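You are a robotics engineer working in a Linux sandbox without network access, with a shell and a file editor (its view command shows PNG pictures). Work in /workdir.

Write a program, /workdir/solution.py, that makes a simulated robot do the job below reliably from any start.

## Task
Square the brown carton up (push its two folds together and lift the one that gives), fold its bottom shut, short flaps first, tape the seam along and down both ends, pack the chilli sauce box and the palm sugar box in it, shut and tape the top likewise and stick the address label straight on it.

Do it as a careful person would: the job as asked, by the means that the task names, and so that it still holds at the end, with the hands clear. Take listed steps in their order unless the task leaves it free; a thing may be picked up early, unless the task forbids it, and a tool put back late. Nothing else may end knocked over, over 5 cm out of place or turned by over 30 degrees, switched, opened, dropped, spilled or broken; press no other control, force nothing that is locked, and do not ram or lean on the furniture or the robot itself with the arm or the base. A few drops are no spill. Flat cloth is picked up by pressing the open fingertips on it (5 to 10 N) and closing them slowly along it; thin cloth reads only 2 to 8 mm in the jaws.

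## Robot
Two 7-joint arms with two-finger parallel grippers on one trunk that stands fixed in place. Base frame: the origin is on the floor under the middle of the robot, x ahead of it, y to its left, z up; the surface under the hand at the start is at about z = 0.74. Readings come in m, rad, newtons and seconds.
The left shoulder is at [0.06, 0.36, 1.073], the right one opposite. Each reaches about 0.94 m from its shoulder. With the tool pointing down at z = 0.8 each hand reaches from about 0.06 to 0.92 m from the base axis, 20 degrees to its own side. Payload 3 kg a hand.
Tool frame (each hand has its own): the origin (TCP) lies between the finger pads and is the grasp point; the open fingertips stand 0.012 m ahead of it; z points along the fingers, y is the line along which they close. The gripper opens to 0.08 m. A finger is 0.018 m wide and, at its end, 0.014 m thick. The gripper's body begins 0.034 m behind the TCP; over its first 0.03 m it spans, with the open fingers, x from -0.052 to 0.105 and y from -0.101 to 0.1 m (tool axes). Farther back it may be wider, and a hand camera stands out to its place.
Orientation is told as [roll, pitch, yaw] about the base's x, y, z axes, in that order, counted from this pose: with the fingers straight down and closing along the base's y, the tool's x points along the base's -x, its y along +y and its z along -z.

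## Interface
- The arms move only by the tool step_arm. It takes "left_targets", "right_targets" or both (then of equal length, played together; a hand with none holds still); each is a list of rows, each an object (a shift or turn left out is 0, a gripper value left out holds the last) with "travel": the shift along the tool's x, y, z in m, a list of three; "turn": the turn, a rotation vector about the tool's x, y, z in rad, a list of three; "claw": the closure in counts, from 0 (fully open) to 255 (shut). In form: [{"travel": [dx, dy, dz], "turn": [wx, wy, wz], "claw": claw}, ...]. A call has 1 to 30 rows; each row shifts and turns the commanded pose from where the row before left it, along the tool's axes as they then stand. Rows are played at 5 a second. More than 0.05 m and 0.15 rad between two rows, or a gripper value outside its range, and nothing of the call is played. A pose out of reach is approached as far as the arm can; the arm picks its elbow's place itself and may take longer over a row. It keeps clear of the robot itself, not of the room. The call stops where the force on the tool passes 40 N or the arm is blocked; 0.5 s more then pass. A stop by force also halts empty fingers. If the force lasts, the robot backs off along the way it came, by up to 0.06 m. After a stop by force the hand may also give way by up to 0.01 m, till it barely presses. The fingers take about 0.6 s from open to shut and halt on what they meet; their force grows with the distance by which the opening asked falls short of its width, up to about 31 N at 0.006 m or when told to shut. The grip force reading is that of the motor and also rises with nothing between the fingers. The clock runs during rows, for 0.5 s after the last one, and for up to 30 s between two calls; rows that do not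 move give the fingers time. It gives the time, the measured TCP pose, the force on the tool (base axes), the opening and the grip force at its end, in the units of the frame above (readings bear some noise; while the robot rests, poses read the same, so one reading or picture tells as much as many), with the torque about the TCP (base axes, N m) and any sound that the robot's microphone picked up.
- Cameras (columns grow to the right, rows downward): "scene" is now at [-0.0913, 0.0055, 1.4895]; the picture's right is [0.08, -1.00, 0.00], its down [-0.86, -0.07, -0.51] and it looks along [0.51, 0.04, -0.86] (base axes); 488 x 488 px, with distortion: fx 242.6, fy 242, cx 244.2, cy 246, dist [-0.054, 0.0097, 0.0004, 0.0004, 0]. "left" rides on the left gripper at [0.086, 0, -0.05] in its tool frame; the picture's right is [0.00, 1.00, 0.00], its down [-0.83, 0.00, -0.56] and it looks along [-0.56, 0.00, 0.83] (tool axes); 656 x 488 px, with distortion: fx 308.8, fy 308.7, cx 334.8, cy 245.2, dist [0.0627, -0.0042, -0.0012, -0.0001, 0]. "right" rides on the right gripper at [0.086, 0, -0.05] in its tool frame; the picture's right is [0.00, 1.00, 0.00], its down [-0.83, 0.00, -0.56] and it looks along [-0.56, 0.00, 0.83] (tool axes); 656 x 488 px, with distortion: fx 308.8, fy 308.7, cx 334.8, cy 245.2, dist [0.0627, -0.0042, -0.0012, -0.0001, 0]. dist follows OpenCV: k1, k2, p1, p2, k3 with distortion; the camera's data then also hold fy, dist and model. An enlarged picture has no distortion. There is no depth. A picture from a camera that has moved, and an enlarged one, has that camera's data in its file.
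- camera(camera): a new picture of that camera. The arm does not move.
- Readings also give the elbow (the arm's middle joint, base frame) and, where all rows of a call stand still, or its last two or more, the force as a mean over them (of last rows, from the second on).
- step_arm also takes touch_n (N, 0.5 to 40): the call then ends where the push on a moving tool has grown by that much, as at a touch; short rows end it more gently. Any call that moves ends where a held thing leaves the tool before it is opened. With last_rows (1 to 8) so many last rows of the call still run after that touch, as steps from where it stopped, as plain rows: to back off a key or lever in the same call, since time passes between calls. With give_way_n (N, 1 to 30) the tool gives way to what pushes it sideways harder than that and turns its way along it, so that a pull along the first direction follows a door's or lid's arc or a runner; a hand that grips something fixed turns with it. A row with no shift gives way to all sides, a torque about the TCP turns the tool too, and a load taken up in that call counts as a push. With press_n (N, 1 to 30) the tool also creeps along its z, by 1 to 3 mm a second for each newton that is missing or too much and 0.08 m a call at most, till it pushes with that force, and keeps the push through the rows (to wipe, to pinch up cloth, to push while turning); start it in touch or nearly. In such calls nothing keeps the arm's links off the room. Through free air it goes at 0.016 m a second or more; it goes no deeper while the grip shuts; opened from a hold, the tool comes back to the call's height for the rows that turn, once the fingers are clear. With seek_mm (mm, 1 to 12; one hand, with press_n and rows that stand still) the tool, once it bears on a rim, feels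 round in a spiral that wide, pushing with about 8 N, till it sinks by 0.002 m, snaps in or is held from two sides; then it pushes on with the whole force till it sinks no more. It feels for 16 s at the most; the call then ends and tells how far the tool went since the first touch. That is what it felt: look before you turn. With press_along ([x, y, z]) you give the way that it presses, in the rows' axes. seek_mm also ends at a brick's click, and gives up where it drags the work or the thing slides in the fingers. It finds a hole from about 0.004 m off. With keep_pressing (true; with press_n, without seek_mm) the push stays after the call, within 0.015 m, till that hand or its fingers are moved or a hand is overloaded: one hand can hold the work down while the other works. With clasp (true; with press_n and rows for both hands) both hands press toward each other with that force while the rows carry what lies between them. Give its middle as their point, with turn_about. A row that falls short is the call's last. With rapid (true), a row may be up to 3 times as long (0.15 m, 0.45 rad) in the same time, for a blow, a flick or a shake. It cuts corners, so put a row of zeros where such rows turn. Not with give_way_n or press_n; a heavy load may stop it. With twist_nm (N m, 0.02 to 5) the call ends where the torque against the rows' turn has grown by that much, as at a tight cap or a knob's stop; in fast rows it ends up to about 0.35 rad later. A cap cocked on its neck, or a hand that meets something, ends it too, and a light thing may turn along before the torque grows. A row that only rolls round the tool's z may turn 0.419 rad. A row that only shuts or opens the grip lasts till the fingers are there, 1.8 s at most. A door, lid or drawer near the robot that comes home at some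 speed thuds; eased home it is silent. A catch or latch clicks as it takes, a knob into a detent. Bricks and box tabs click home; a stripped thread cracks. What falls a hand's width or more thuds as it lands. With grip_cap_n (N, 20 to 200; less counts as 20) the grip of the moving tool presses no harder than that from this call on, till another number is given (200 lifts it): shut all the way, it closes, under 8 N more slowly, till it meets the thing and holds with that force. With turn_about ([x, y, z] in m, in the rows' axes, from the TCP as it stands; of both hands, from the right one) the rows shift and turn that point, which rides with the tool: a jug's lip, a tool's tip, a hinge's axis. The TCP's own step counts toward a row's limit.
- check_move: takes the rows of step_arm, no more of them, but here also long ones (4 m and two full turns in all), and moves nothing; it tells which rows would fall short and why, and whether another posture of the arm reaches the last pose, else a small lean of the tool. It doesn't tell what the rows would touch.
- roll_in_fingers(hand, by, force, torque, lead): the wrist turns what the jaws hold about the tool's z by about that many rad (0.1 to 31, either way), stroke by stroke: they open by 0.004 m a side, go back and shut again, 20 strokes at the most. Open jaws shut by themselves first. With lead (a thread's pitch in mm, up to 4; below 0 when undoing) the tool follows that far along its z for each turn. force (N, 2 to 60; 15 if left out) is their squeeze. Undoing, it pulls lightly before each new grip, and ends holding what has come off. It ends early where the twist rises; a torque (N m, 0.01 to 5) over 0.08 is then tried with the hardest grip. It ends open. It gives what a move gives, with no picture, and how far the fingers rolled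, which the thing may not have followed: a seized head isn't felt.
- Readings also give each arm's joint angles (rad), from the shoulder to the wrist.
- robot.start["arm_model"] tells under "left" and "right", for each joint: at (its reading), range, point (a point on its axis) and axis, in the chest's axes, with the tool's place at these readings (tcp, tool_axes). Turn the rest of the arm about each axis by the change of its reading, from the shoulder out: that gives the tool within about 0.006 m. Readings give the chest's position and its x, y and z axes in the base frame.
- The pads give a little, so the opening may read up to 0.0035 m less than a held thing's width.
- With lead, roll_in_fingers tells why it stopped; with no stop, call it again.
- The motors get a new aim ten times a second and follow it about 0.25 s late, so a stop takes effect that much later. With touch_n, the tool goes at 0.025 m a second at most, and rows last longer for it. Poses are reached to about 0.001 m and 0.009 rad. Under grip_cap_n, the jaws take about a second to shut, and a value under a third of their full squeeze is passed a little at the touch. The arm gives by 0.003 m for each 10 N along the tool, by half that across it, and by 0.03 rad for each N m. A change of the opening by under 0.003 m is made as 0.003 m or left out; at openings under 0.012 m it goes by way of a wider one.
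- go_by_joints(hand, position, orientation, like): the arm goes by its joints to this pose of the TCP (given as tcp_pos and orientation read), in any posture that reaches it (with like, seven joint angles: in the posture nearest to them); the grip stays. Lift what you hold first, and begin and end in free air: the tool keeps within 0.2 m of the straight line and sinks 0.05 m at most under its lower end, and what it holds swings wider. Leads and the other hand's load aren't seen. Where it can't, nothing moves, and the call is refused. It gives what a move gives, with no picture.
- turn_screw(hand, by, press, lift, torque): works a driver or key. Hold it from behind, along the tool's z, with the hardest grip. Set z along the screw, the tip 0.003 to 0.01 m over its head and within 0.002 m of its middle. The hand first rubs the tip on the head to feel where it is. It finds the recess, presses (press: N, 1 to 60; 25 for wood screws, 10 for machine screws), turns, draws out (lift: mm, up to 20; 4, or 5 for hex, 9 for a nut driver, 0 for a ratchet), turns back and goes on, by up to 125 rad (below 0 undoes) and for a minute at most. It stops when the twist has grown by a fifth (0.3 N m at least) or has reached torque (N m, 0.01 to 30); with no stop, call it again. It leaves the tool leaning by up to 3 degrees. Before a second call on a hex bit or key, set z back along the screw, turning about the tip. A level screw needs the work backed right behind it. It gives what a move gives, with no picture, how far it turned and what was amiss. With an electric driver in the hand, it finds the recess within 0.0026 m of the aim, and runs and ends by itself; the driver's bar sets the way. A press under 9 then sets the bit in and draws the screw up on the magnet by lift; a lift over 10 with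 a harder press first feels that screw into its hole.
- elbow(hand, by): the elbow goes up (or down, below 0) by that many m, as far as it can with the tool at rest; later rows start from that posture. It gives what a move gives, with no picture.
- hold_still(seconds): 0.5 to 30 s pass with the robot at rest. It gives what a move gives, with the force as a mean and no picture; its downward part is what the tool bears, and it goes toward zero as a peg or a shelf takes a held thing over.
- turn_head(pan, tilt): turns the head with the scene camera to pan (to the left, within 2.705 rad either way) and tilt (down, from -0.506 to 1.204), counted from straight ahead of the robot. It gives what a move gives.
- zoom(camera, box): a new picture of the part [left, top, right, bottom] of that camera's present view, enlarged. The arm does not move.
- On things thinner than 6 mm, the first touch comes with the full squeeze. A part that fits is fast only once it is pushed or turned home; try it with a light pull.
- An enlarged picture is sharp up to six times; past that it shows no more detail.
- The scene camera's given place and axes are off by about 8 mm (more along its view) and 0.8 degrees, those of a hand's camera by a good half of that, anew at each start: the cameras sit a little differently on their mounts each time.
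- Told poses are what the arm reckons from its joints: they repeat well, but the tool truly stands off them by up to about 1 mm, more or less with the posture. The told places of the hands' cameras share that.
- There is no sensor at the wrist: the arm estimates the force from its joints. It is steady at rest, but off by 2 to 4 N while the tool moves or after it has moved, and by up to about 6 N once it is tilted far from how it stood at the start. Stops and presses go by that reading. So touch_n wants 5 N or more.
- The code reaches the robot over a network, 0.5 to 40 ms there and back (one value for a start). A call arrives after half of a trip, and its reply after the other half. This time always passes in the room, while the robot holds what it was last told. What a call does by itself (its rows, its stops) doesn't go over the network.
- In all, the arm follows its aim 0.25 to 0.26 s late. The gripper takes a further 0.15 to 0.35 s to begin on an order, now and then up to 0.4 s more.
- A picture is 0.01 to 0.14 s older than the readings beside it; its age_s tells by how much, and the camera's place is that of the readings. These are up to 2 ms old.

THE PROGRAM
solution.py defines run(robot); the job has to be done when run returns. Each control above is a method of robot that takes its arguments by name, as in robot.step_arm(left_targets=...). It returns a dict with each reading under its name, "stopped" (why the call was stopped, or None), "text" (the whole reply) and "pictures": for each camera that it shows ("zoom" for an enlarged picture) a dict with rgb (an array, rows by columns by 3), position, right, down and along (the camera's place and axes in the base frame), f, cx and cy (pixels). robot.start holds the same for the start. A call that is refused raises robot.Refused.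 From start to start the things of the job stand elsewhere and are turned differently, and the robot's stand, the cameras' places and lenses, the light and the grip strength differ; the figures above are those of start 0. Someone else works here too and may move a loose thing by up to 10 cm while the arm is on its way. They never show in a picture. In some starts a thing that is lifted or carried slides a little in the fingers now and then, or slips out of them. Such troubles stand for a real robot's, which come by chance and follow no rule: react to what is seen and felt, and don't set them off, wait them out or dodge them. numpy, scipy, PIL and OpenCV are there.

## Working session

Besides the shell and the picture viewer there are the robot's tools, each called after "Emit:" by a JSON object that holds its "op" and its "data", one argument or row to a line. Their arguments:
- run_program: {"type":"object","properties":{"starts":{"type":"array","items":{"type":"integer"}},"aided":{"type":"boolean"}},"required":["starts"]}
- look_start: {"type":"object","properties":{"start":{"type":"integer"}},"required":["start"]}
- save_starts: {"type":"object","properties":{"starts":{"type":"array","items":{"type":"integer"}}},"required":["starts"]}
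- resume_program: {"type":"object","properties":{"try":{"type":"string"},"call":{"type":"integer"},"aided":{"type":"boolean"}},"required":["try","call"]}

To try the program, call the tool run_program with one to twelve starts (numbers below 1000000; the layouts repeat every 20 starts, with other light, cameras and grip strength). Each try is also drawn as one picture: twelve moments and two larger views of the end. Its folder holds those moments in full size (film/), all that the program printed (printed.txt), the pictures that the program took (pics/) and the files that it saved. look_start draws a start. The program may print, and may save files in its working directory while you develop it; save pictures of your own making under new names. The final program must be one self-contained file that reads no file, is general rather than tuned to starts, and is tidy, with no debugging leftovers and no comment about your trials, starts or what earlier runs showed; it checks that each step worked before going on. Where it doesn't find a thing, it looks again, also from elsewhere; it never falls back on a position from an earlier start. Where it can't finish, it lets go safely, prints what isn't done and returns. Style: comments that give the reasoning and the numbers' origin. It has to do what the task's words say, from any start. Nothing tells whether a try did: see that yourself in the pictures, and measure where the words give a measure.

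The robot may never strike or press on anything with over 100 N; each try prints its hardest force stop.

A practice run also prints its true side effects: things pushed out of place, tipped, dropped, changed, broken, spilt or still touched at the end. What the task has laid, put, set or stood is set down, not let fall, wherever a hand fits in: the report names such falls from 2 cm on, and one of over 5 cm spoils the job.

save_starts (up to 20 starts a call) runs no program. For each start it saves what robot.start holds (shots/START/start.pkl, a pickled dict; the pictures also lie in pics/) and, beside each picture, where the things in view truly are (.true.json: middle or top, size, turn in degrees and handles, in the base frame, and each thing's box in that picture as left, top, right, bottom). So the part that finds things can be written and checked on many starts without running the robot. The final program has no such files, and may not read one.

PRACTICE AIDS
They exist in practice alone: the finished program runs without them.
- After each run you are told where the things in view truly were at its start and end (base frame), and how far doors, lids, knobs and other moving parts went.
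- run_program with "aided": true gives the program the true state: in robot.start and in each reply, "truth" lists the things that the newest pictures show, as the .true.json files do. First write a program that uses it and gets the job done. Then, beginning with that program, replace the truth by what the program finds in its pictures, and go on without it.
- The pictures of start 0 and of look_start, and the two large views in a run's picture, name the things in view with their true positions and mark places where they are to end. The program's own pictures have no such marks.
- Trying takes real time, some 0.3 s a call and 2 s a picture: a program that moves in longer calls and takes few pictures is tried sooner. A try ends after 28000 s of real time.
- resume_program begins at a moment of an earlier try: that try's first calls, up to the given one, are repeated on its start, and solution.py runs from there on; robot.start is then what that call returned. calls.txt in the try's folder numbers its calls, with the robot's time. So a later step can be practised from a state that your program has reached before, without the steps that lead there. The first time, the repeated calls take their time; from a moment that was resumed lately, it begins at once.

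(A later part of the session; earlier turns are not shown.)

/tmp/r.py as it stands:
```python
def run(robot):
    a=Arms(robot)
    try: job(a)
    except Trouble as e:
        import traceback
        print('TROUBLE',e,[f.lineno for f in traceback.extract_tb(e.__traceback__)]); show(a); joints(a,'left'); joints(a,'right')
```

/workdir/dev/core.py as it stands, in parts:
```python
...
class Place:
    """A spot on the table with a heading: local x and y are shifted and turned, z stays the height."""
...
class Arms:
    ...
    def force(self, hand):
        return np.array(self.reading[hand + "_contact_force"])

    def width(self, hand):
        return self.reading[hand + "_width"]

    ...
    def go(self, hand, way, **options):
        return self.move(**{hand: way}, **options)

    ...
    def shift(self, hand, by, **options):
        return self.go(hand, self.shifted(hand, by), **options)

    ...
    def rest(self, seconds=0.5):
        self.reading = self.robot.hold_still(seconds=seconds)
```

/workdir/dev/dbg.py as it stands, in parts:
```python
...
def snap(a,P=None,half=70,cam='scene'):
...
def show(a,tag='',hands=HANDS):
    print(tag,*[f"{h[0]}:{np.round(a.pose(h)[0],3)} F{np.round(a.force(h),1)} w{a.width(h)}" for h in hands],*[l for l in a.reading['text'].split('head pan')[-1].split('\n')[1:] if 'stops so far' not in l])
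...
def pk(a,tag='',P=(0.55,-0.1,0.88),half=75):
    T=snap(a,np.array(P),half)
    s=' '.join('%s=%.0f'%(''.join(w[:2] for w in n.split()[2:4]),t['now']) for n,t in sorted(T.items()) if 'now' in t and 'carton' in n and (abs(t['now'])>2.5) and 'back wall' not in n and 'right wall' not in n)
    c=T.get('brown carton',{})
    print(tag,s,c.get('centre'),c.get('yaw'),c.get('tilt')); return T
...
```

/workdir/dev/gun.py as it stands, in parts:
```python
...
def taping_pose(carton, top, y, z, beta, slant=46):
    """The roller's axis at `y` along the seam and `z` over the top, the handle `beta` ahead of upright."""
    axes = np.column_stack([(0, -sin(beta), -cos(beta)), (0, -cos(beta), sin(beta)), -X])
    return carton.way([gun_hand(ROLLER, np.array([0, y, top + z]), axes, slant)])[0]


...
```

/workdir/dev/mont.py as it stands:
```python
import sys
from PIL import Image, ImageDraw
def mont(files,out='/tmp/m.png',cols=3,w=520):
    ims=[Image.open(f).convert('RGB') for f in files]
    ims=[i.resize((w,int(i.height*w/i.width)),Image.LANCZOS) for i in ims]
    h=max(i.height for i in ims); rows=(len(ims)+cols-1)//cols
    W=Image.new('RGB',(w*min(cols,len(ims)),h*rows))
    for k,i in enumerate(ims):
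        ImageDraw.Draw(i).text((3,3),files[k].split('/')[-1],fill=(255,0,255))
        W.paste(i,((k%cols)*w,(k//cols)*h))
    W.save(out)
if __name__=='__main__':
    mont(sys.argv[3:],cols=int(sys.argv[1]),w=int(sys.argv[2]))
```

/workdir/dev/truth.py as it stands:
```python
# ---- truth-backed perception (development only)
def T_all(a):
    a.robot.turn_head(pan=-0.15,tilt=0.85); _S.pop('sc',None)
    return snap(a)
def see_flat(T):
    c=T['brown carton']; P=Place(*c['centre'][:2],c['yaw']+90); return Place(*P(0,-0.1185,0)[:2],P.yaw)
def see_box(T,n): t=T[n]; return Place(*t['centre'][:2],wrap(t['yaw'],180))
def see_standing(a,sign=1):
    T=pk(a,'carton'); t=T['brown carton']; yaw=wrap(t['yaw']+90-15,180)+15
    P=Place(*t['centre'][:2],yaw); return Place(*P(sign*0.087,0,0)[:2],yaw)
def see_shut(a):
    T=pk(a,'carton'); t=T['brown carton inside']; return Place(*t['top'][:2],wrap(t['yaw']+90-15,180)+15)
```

View /tmp/m.png

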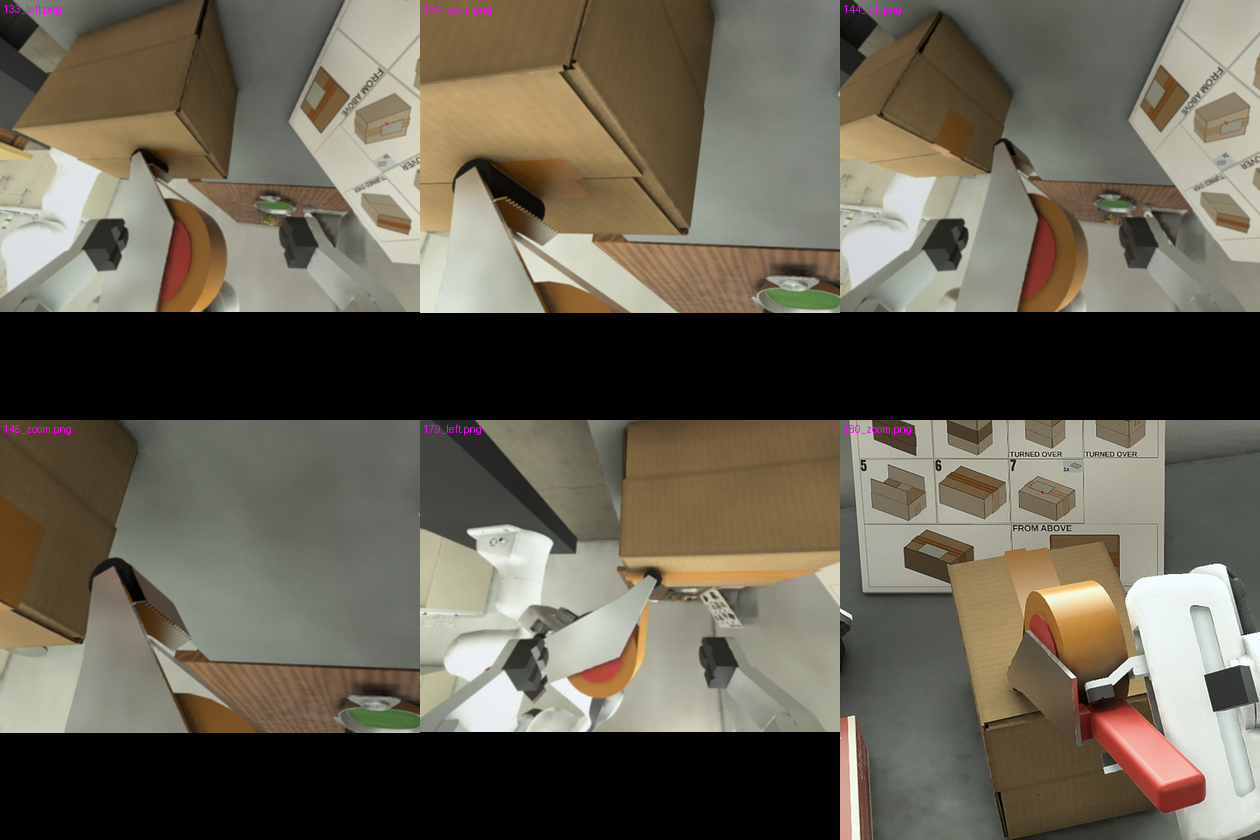

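```bash
cd /workdir/dev; grep -h "babo" ../runs/03[34]*/printed.txt | cut -c1-120; sed -n '/^def run/,$p' ../runs/034_start21/solution.py | head -24
cat > /tmp/x.py <<'EOF'
def job(a):
    c=Place(0.525,-0.072,14); top=0.931
    def tp(*k): return taping_pose(c,top,*k,slant=45.5)
    def do(steps,v=0.01,look=False):
        a.go('right',[tp(*s) for s in steps],step=v); show(a,steps[-1],['right'])
    do([(-0.129,-0.045,-35)],0.003)
    a.rest(1); show(a,'rest',['right'])
    do([(-0.129,-0.035,-35)],0.002)
    do([(-0.126,-0.035,-35)],0.002)
    do([(-0.126,-0.025,-35)],0.002)
    do([(-0.128,-0.025,-25)],0.002)
    do([(-0.128,-0.025,-45)],0.002)
    do([(-0.128,-0.015,-45)],0.002)
    a.shift('left',-0.002*Z); show(a,'holder',['left'])
    do([(-0.128,-0.045,-35)],0.002); pk(a)
    snap(a,c(0,-0.124,0.90),120,'right')
EOF
./mk.sh core.py dbg.py truth.py boxes.py carton.py flaps.py gun.py /tmp/r.py /tmp/x.py
```

```text
def run(robot):
    b=B(robot)
    c=np.array([0.5365,-0.0895,0.931]); Q=rot(Z,3); e=Q@X
    def gp(x,z,beta):
        R=Q@gun_R(beta); return (c+x*e+z*Z-R@in_tool(ROLLER),R)
    b.go('right',*gp(0.145,-0.08,-12),v=0.01); st(b,'free')
    for k,be in enumerate((-12,-18,-24,-30,-36)):
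        z=-0.08+0.013*k
        b.go('right',*gp(0.138,z,be),v=0.004)
        b.go('right',*gp(0.127,z,be),v=0.002); st(b,(z,be))
    for z in(-0.015,-0.005):
        b.go('right',*gp(0.128,z,-36),v=0.004); st(b,z)
    gk(b,'up',c)
    b.go('right',*gp(0.128,0.004,-25),v=0.003); st(b,'e1')
    b.go('right',*gp(0.124,0.008,-10),v=0.003); st(b,'e2')
    for x in(0.11,0.07):
        b.go('right',*gp(x,0.0085,5),v=0.004); st(b,x)
    look(b,c)
501 /workdir/solution.py
```

Emit:
{"op": "resume_program", "data": {
  "try": "048_start21",
  "call": 90,
  "aided": true
}}

```text
start 21: the program ran to its end; ended at 161 s after 15 calls; force stops 0; side effects: kit carton back bottom is still touched; kit carton front bottom is still touched; kit tape gun is still touched; picture: runs/054_start21/film.png
truly, at the start (base frame, m): brown carton middle [0.568, -0.043, 0.742], turned -82.0 degrees; chilli sauce box middle [0.486, 0.154, 0.775], turned 1.0 degrees; brown carton inside top [0.524, -0.049, 0.828], turned -82.0 degrees; palm sugar box middle [0.529, 0.325, 0.765], turned 56.0 degrees; address label middle [0.673, 0.227, 0.815], turned -98.0 degrees; label feeder middle [0.699, 0.223, 0.777], turned -98.0 degrees; brown carton back wall middle [0.592, -0.211, 0.752], turned to 178.0 degrees (shut 90.0, open 0.0); brown carton back top flap middle [0.685, -0.198, 0.752], turned to 0.0 degrees (shut 90.0, open 0.0); brown carton front top flap middle [0.661, -0.029, 0.742], turned to 0.0 degrees (shut 90.0, open 0.0); brown carton left wall middle [0.564, -0.008, 0.749], turned to 2.0 degrees (shut 90.0, open 0.0); brown carton left top flap middle [0.653, 0.005, 0.749], turned to 0.0 degrees (shut 90.0, open 0.0); brown carton back bottom flap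 middle [0.499, -0.224, 0.752], turned to 0.0 degrees (shut 90.0, open 0.0); leaflet middle [0.899, -0.094, 0.873], turned -103.0 degrees; brown carton front bottom flap middle [0.476, -0.056, 0.742], turned to 0.0 degrees (shut 90.0, open 0.0); brown carton left bottom flap middle [0.474, -0.02, 0.749], turned to 0.0 degrees (shut 90.0, open 0.0); jar lid middle [0.615, 0.67, 0.755], turned -90.0 degrees
truly, at the end (base frame, m): brown carton middle [0.441, -0.093, 0.876], turned -76.0 degrees; chilli sauce box middle [0.52, 0.426, 0.775], turned 0.0 degrees; brown carton inside top [0.525, -0.072, 0.921], turned -76.0 degrees; palm sugar box middle [0.529, 0.325, 0.765], turned 56.0 degrees; address label middle [0.673, 0.227, 0.815], turned -98.0 degrees; brown carton left bottom flap middle [0.505, 0.001, 0.923], turned to 89.7 degrees (shut 90.0, open 0.0); brown carton left wall middle [0.496, 0.043, 0.876], turned to 87.7 degrees (shut 90.0, open 0.0); brown carton front bottom flap middle [0.483, -0.083, 0.927], turned to 89.9 degrees (shut 90.0, open 0.0); brown carton back bottom flap middle [0.569, -0.067, 0.927], turned to 90.0 degrees (shut 90.0, open 0.0); red tape gun middle [0.587, -0.319, 0.969], turned 103.0 degrees; brown carton back wall middle [0.611, -0.057, 0.876], turned to 92.3 degrees (shut 90.0, open 0.0); brown carton right bottom flap middle [0.547, -0.151, 0.923], turned to 89.7 degrees (shut 90.0, open 0.0); brown carton left top flap middle [0.496, 0.043, 0.786], turned to 0.0 degrees (shut 90.0, open 0.0); brown carton front top flap middle [0.44, -0.093, 0.783], turned to -0.8 degrees (shut 90.0, open 0.0); brown carton back top flap middle [0.61, -0.057, 0.783], turned to 1.6 degrees (shut 90.0, open 0.0); brown carton right wall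 middle [0.556, -0.193, 0.876], turned to 87.7 degrees (shut 90.0, open 0.0)
truly, parts that move: brown carton back wall turns from 90 (shut) to 0 (open) degrees: 178 at the start, 92.3 to 178 on the way, 92.3 at the end; brown carton back top flap turns from 90 (shut) to 0 (open) degrees: 0 at the start, 0 to 2 on the way, 1.6 at the end; brown carton front top flap turns from 90 (shut) to 0 (open) degrees: 0 at the start, -1.1 to 0 on the way, -0.8 at the end; brown carton left wall turns from 90 (shut) to 0 (open) degrees: 2 at the start, 2 to 87.7 on the way, 87.7 at the end; brown carton left top flap turns from 90 (shut) to 0 (open) degrees: 0 at the start, 0 to 0 on the way, 0 at the end; brown carton back bottom flap turns from 90 (shut) to 0 (open) degrees: 0 at the start, 0 to 90 on the way, 90 at the end; brown carton front bottom flap turns from 90 (shut) to 0 (open) degrees: 0 at the start, 0 to 89.9 on the way, 89.9 at the end; brown carton left bottom flap turns from 90 (shut) to 0 (open) degrees: 0 at the start, 0 to 89.7 on the way, 89.7 at the end
(-0.129, -0.045, -35) r:[ 0.591 -0.357  1.062] F[-0.5 -6.9 -4.1] w0.0228
rest r:[ 0.591 -0.357  1.062] F[-0.7 -6.9 -4. ] w0.0228
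(-0.129, -0.035, -35) r:[ 0.591 -0.357  1.071] F[-0.8 -5.6 -4.4] w0.0228
(-0.126, -0.035, -35) r:[ 0.59  -0.354  1.072] F[-0.5 -6.5 -3.9] w0.023
(-0.126, -0.025, -35) r:[ 0.59  -0.354  1.081] F[-0.2 -5.3 -4.3] w0.023
(-0.128, -0.025, -25) r:[ 0.582 -0.323  1.107] F[ 0.1 -4.5 -4.1] w0.023
(-0.128, -0.025, -45) r:[ 0.596 -0.383  1.05 ] F[ 0.6 -5.  -4.3] w0.0235
(-0.128, -0.015, -45) r:[ 0.597 -0.383  1.06 ] F[ 0.1 -5.2 -4.5] w0.0235
holder l:[ 0.504 -0.004  0.943] F[-0.5  0.8  9.1] w0.0595
(-0.128, -0.045, -35) r:[ 0.59  -0.356  1.061] F[-0.9 -4.2 -3.8] w0.0233
 babo=90 frbo=90 lebo=90 lewa=88 ribo=90 [0.441, -0.093, 0.876] -76.0 90
```

```bash
cd /workdir/runs/054_start21; rm -f /tmp/m.png; python3 ../../dev/mont.py 2 500 $(ls pics/*zoom.png 2>/dev/null| tail -2) ../035_start21/pics/147_zoom.png ../035_start21/pics/148_left.png
```

```text
(no output)
```

View /tmp/m.png

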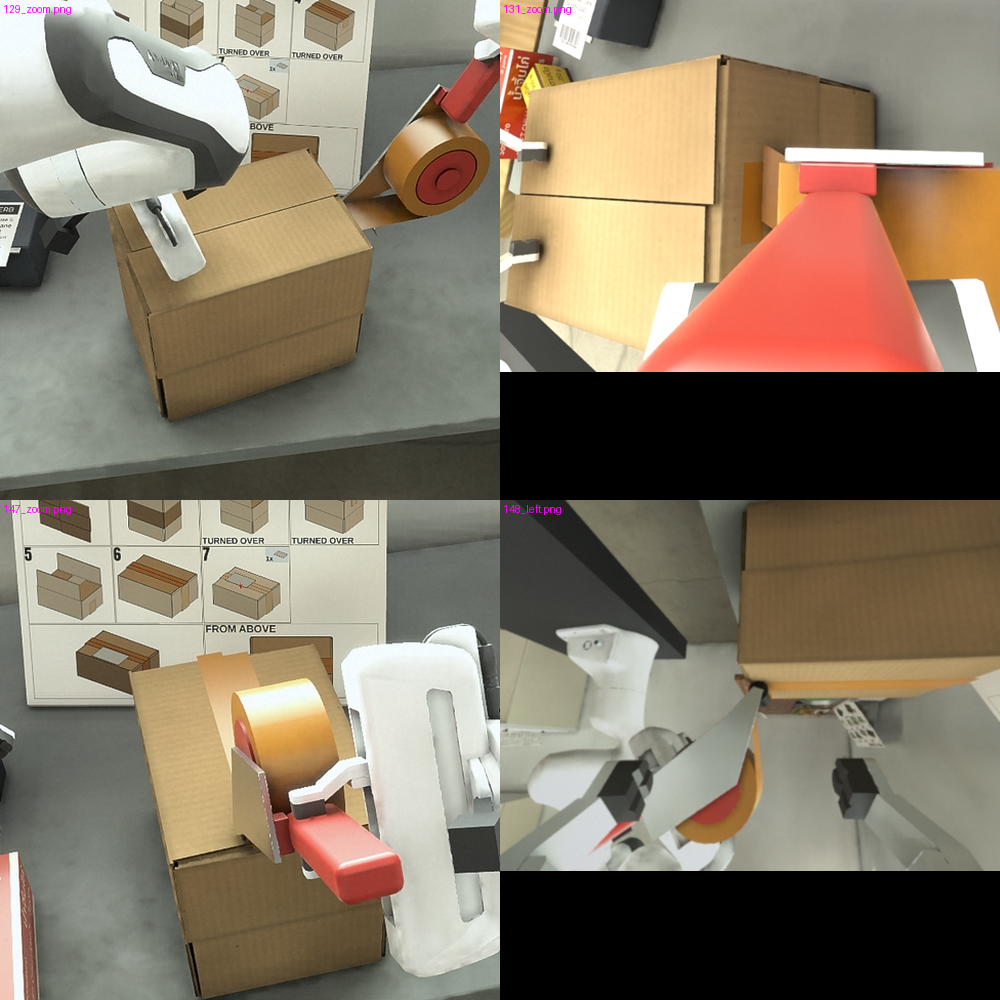

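```bash
cd /workdir/dev; cat > /tmp/x.py <<'EOF'
def job(a):
    c=Place(0.525,-0.072,14); top=0.931
    def tp(*k): return taping_pose(c,top,*k,slant=45.5)
    def do(steps,v=0.01):
        a.go('right',[tp(*s) for s in steps],step=v)
    a.shift('left',-0.002*Z); show(a,'holder',['left'])
    for y in (-0.135,-0.133,-0.131,-0.129,-0.126,-0.122):
        do([(-0.145,-0.028,-35)]); do([(-0.139,-0.028,-35)],0.002); a.rest(); f0=a.force('right'); t0=np.array(a.reading['right_ft_torque'])
        do([(y,-0.028,-35)],0.001); a.rest(); print(y,np.round(c.axes.T@(a.force('right')-f0),1),np.round(c.axes.T@(a.reading['right_ft_torque']-t0),2),a.width('right'))
        do([(-0.145,-0.028,-35),(-0.15,-0.065,-35)]); snap(a,c(0,-0.124,0.90),60,'right')
    do([(-0.15,0.03,-20),(-0.08,0.03,8),(-0.08,0.016,8)]); 
    for z in np.arange(0.015,0.006,-0.0007):
        do([(-0.08,z,8)]); show(a,round(z,4),['right'])
EOF
./mk.sh core.py dbg.py truth.py boxes.py carton.py flaps.py gun.py /tmp/r.py /tmp/x.py
```

```text
498 /workdir/solution.py
```

Emit:
{"op": "resume_program", "data": {
  "try": "048_start21",
  "call": 90
}}

```text
start 21: the program ran to its end; ended at 205 s after 64 calls; force stops 0; side effects: kit carton back bottom is still touched; kit carton front bottom is still touched; kit tape gun is still touched; picture: runs/055_start21/film.png
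truly, at the start (base frame, m): brown carton middle [0.568, -0.043, 0.742], turned -82.0 degrees; chilli sauce box middle [0.486, 0.154, 0.775], turned 1.0 degrees; brown carton inside top [0.524, -0.049, 0.828], turned -82.0 degrees; palm sugar box middle [0.529, 0.325, 0.765], turned 56.0 degrees; address label middle [0.673, 0.227, 0.815], turned -98.0 degrees; label feeder middle [0.699, 0.223, 0.777], turned -98.0 degrees; brown carton back wall middle [0.592, -0.211, 0.752], turned to 178.0 degrees (shut 90.0, open 0.0); brown carton back top flap middle [0.685, -0.198, 0.752], turned to 0.0 degrees (shut 90.0, open 0.0); brown carton front top flap middle [0.661, -0.029, 0.742], turned to 0.0 degrees (shut 90.0, open 0.0); brown carton left wall middle [0.564, -0.008, 0.749], turned to 2.0 degrees (shut 90.0, open 0.0); brown carton left top flap middle [0.653, 0.005, 0.749], turned to 0.0 degrees (shut 90.0, open 0.0); brown carton back bottom flap middle [0.499, -0.224, 0.752], turned to 0.0 degrees (shut 90.0, open 0.0); leaflet middle [0.899, -0.094, 0.873], turned -103.0 degrees; brown carton front bottom flap middle [0.476, -0.056, 0.742], turned to 0.0 degrees (shut 90.0, open 0.0); brown carton left bottom flap middle [0.474, -0.02, 0.749], turned to 0.0 degrees (shut 90.0, open 0.0); jar lid middle [0.615, 0.67, 0.755], turned -90.0 degrees
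truly, at the end (base frame, m): brown carton middle [0.441, -0.093, 0.876], turned -76.0 degrees; chilli sauce box middle [0.52, 0.426, 0.775], turned 0.0 degrees; brown carton inside top [0.525, -0.072, 0.921], turned -76.0 degrees; palm sugar box middle [0.529, 0.325, 0.765], turned 56.0 degrees; address label middle [0.673, 0.227, 0.815], turned -98.0 degrees; brown carton left bottom flap middle [0.505, 0.001, 0.923], turned to 90.0 degrees (shut 90.0, open 0.0); brown carton left wall middle [0.496, 0.043, 0.876], turned to 87.7 degrees (shut 90.0, open 0.0); brown carton front bottom flap middle [0.483, -0.083, 0.927], turned to 90.3 degrees (shut 90.0, open 0.0); brown carton back bottom flap middle [0.569, -0.068, 0.927], turned to 90.3 degrees (shut 90.0, open 0.0); red tape gun middle [0.553, -0.179, 1.087], turned -69.0 degrees; brown carton back wall middle [0.611, -0.057, 0.876], turned to 92.3 degrees (shut 90.0, open 0.0); brown carton right bottom flap middle [0.547, -0.151, 0.923], turned to 90.0 degrees (shut 90.0, open 0.0); brown carton left top flap middle [0.496, 0.043, 0.786], turned to 0.0 degrees (shut 90.0, open 0.0); brown carton front top flap middle [0.44, -0.093, 0.783], turned to -0.9 degrees (shut 90.0, open 0.0); brown carton right wall middle [0.556, -0.193, 0.876], turned to 87.7 degrees (shut 90.0, open 0.0); brown carton right top flap middle [0.556, -0.193, 0.786], turned to 0.0 degrees (shut 90.0, open 0.0)
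truly, parts that move: brown carton back wall turns from 90 (shut) to 0 (open) degrees: 178 at the start, 92.3 to 178 on the way, 92.3 at the end; brown carton back top flap turns from 90 (shut) to 0 (open) degrees: 0 at the start, 0 to 2.3 on the way, 1.7 at the end; brown carton front top flap turns from 90 (shut) to 0 (open) degrees: 0 at the start, -1.4 to 0 on the way, -0.9 at the end; brown carton left wall turns from 90 (shut) to 0 (open) degrees: 2 at the start, 2 to 87.7 on the way, 87.7 at the end; brown carton left top flap turns from 90 (shut) to 0 (open) degrees: 0 at the start, 0 to 0 on the way, 0 at the end; brown carton back bottom flap turns from 90 (shut) to 0 (open) degrees: 0 at the start, 0 to 90.3 on the way, 90.3 at the end; brown carton front bottom flap turns from 90 (shut) to 0 (open) degrees: 0 at the start, 0 to 90.3 on the way, 90.3 at the end; brown carton left bottom flap turns from 90 (shut) to 0 (open) degrees: 0 at the start, 0 to 90 on the way, 90 at the end
holder l:[ 0.505 -0.004  0.943] F[-2.  -0.7  9.2] w0.0595
-0.135 [-0.3 -0.8  0.6] [-0.08 -0.15 -0.08] 0.0221
-0.133 [ 0.2 -2.6  0.8] [-0.21 -0.02 -0.13] 0.0223
-0.131 [ 0.  -2.9  0.8] [-0.63 -0.01 -0.03] 0.0226
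-0.129 [ 0.4 -2.7 -0.3] [-0.66 -0.21 -0.04] 0.0228
-0.126 [ 0.4 -3.3  0.2] [-0.18  0.09  0.01] 0.023
-0.122 [ 0.3 -1.7  1. ] [-0.7   0.07  0.07] 0.0235
0.015 r:[ 0.54  -0.153  1.187] F[ 1.4 -0.8 -2.7] w0.0218
0.0143 r:[ 0.54  -0.153  1.186] F[ 1.3 -0.6 -3. ] w0.0218
0.0136 r:[ 0.54  -0.153  1.186] F[ 1.2 -0.6 -3.1] w0.0218
0.0129 r:[ 0.54  -0.153  1.185] F[ 1.4 -0.9 -3.1] w0.0218
0.0122 r:[ 0.54  -0.154  1.185] F[ 1.2 -0.5 -1. ] w0.0218
0.0115 r:[ 0.539 -0.153  1.185] F[ 1.4 -0.8  3. ] w0.0218 heard: snap, rip
0.0108 r:[ 0.539 -0.154  1.184] F[ 1.6 -0.7  3.2] w0.0218
0.0101 r:[ 0.54  -0.153  1.184] F[ 1.7 -0.2  5.9] w0.0218
0.0094 r:[ 0.539 -0.153  1.184] F[ 1.8 -0.7  6. ] w0.0218
0.0087 r:[ 0.538 -0.152  1.184] F[ 2.  -0.9  8. ] w0.0218
0.008 r:[ 0.539 -0.152  1.184] F[ 1.6 -1.   8. ] w0.0218
0.0073 r:[ 0.539 -0.152  1.184] F[ 1.2 -1.2 10.1] w0.0218
0.0066 r:[ 0.538 -0.152  1.184] F[ 1.7 -1.3 12.3] w0.0218
```

```bash
cd /workdir/runs/055_start21; rm -f /tmp/m.png; python3 ../../dev/mont.py 6 220 $(ls pics/*zoom.png 2>/dev/null| tail -6)
```

```text
(no output)
```

View /tmp/m.png

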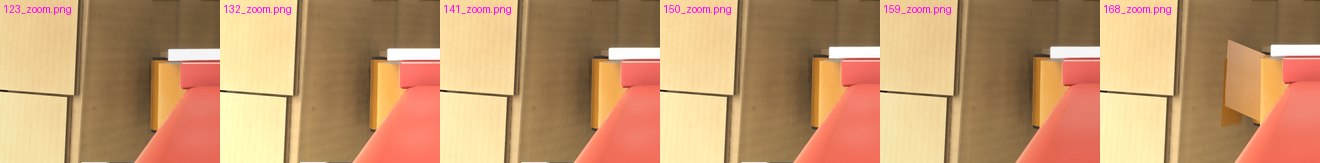

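```bash
cd /workdir/dev; ls -la; wc -l *.py; cat mk.sh; cat core.py
```

```text
total 96
drwxr-xr-x 2 agent agent 4096 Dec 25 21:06 .
drwxr-xr-x 8 agent agent 4096 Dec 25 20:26 ..
-rw-r--r-- 1 agent agent 4995 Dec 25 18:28 base.py
-rw-r--r-- 1 agent agent  880 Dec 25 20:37 boxes.py
-rw-r--r-- 1 agent agent 5903 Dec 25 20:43 carton.py
-rw-r--r-- 1 agent agent 6005 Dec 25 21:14 core.py
-rw-r--r-- 1 agent agent 2662 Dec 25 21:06 dbg.py
-rw-r--r-- 1 agent agent 3371 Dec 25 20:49 dry.py
-rw-r--r-- 1 agent agent 2184 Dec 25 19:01 e1.py
-rw-r--r-- 1 agent agent 3731 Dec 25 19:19 e2.py
-rw-r--r-- 1 agent agent 2585 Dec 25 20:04 e3.py
-rw-r--r-- 1 agent agent 5686 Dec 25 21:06 flaps.py
-rw-r--r-- 1 agent agent 2150 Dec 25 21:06 gun.py
-rw-r--r-- 1 agent agent 2266 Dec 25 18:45 kin.py
-rwxr-xr-x 1 agent agent  201 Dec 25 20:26 mk.sh
-rw-r--r-- 1 agent agent  595 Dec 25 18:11 mont.py
-rw-r--r-- 1 agent agent  604 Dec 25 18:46 sq.py
-rw-r--r-- 1 agent agent  491 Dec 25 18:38 sq17.py
-rw-r--r-- 1 agent agent  644 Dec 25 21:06 truth.py
-rw-r--r-- 1 agent agent 2325 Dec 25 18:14 vis.py
   88 base.py
   17 boxes.py
   97 carton.py
  166 core.py
   46 dbg.py
   57 dry.py
   40 e1.py
   65 e2.py
   49 e3.py
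   83 flaps.py
   40 gun.py
   41 kin.py
   13 mont.py
   14 sq.py
   11 sq17.py
   12 truth.py
   44 vis.py
  883 total
#!/bin/bash
# mk.sh files... -> solution.py
cd /workdir/dev; for f in "$@"; do cat $f; echo; echo; done > /workdir/solution.py; python3 -m py_compile /workdir/solution.py && wc -l /workdir/solution.py
import cv2
import numpy as np
from scipy import ndimage, optimize
from scipy.spatial.transform import Rotation

X, Y, Z = np.eye(3)
HANDS = ("left", "right")
TABLE = 0.74
TIP = 0.012  # the fingertips stand this far ahead of the TCP
OPEN, SHUT = 0, 255


class Trouble(Exception):
    """A step did not come out as it should."""


class Slipped(Trouble):
    """The held thing left the fingers."""


# ---------------------------------------------------------------- geometry

def sin(degrees):
    return np.sin(np.radians(degrees))


def cos(degrees):
    return np.cos(np.radians(degrees))


def unit(v):
    return np.asarray(v, float) / np.linalg.norm(v)


def rot(axis, degrees):
    return Rotation.from_rotvec(unit(axis) * np.radians(degrees)).as_matrix()


def wrap(degrees, period=360):
    return (degrees + period / 2) % period - period / 2


def at_height(p, z):
    return np.array([p[0], p[1], z])


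def down(yaw=0):
    """Fingers straight down; at yaw 0 they close along y and the camera is on the robot's side."""
    return rot(Z, yaw) @ np.diag([-1.0, 1.0, -1.0])


def leaning(outward, lean):
    """Wrist leant `lean` degrees toward the level direction `outward`, camera on that side."""
    z = -cos(lean) * Z - sin(lean) * outward
    x = cos(lean) * outward - sin(lean) * Z
    return np.column_stack([x, np.cross(z, x), z])


def claw(opening):
    return int(round(255 * (1 - opening / 0.08)))


class Place:
    """A spot on the table with a heading: local x and y are shifted and turned, z stays the height."""

    def __init__(self, x, y, yaw=0.0):
        self.origin = np.array([x, y, 0.0])
        self.yaw = yaw
        self.axes = rot(Z, yaw)

    def __call__(self, *p):
        return self.origin + self.axes @ np.ravel(p)

    def local(self, p):
        return (np.asarray(p) - self.origin) @ self.axes

    def way(self, poses):
        return [(self(p), self.axes @ R, *rest) for p, R, *rest in poses]

    def __repr__(self):
        return f"({self.origin[0]:.4f}, {self.origin[1]:.4f}, {self.yaw:.1f} deg)"


# ---------------------------------------------------------------- motion

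class Arms:
    """Turns poses in the base frame into the relative rows of step_arm."""

    def __init__(self, robot):
        self.robot = robot
        self.reading = robot.start
        self.aim = {hand: self.pose(hand) for hand in HANDS}

    def pose(self, hand):
        turn = Rotation.from_euler("xyz", self.reading[hand + "_orientation"]).as_matrix()
        return np.array(self.reading[hand + "_tcp_pos"]), turn @ down()

    def force(self, hand):
        return np.array(self.reading[hand + "_contact_force"])

    def width(self, hand):
        return self.reading[hand + "_width"]

    def move(self, left=None, right=None, step=0.045, turn=0.14, **options):
        """Go through the poses (position, axes[, claw]) in straight lines, both hands in step.

        `step` (m) and `turn` (rad) are the longest row, at 5 rows a second.  Returns True where
        an asked-for touch ended the move; any other stop, or falling short, raises Trouble.
        """
        ways = {hand: way if isinstance(way, list) else [way]
                for hand, way in zip(HANDS, (left, right)) if way is not None}
        rows = {hand: [] for hand in ways}
        poses = {hand: [self.aim[hand]] for hand in ways}
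        for goals in zip(*ways.values()):
            legs = []
            for hand, goal in zip(ways, goals):
                p, R = poses[hand][-1]
                legs.append((hand, p, R, goal[0] - p, Rotation.from_matrix(R.T @ goal[1]).as_rotvec(), goal[2:]))
            count = max(max(np.linalg.norm(leg[3]) / step, np.linalg.norm(leg[4]) / turn) for leg in legs)
            count = max(1, int(np.ceil(count - 1e-6)))
            for hand, p, R, shift, spin, closure in legs:
                for i in range(1, count + 1):
                    row = {"travel": (poses[hand][-1][1].T @ shift / count).tolist(), "turn": (spin / count).tolist()}
                    if closure and i == 1:
                        row["claw"] = int(closure[0])
                    rows[hand].append(row)
                    poses[hand].append((p + shift * i / count, R @ Rotation.from_rotvec(spin * i / count).as_matrix()))
        total = len(next(iter(rows.values())))
        for first in range(0, total, 30):
            self.reading = self.robot.step_arm(
                **{hand + "_targets": rows[hand][first:first + 30] for hand in ways}, **options)
            stopped = self.reading["stopped"]
            for hand in ways:
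                self.aim[hand] = poses[hand][min(first + 30, total)]
            short = {hand: line for hand in ways for line in self.reading["text"].splitlines()
                     if line.startswith(hand + " hand out of reach") and self.off_aim(hand)}
            for hand in (ways if stopped else short):
                self.aim[hand] = self.pose(hand)
            if stopped and "left the tool" in stopped:
                raise Slipped(stopped)
            if stopped and "touch_n" in options:
                return True
            if stopped or short:
                raise Trouble(stopped or " ".join(short.values()))
        return False

    def off_aim(self, hand):
        (p, R), (aim_p, aim_R) = self.pose(hand), self.aim[hand]
        return np.linalg.norm(p - aim_p) > 0.003 or Rotation.from_matrix(R.T @ aim_R).magnitude() > 0.03

    def go(self, hand, way, **options):
        return self.move(**{hand: way}, **options)

    def shifted(self, hand, by, *closure):
        p, R = self.aim[hand]
        return (p + by, R, *closure)

    def shift(self, hand, by, **options):
        return self.go(hand, self.shifted(hand, by), **options)

    def grip(self, hand, closure, **options):
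        self.reading = self.robot.step_arm(**{hand + "_targets": [{"claw": int(closure)}]}, **options)
        return self.width(hand)

    def rest(self, seconds=0.5):
        self.reading = self.robot.hold_still(seconds=seconds)
```

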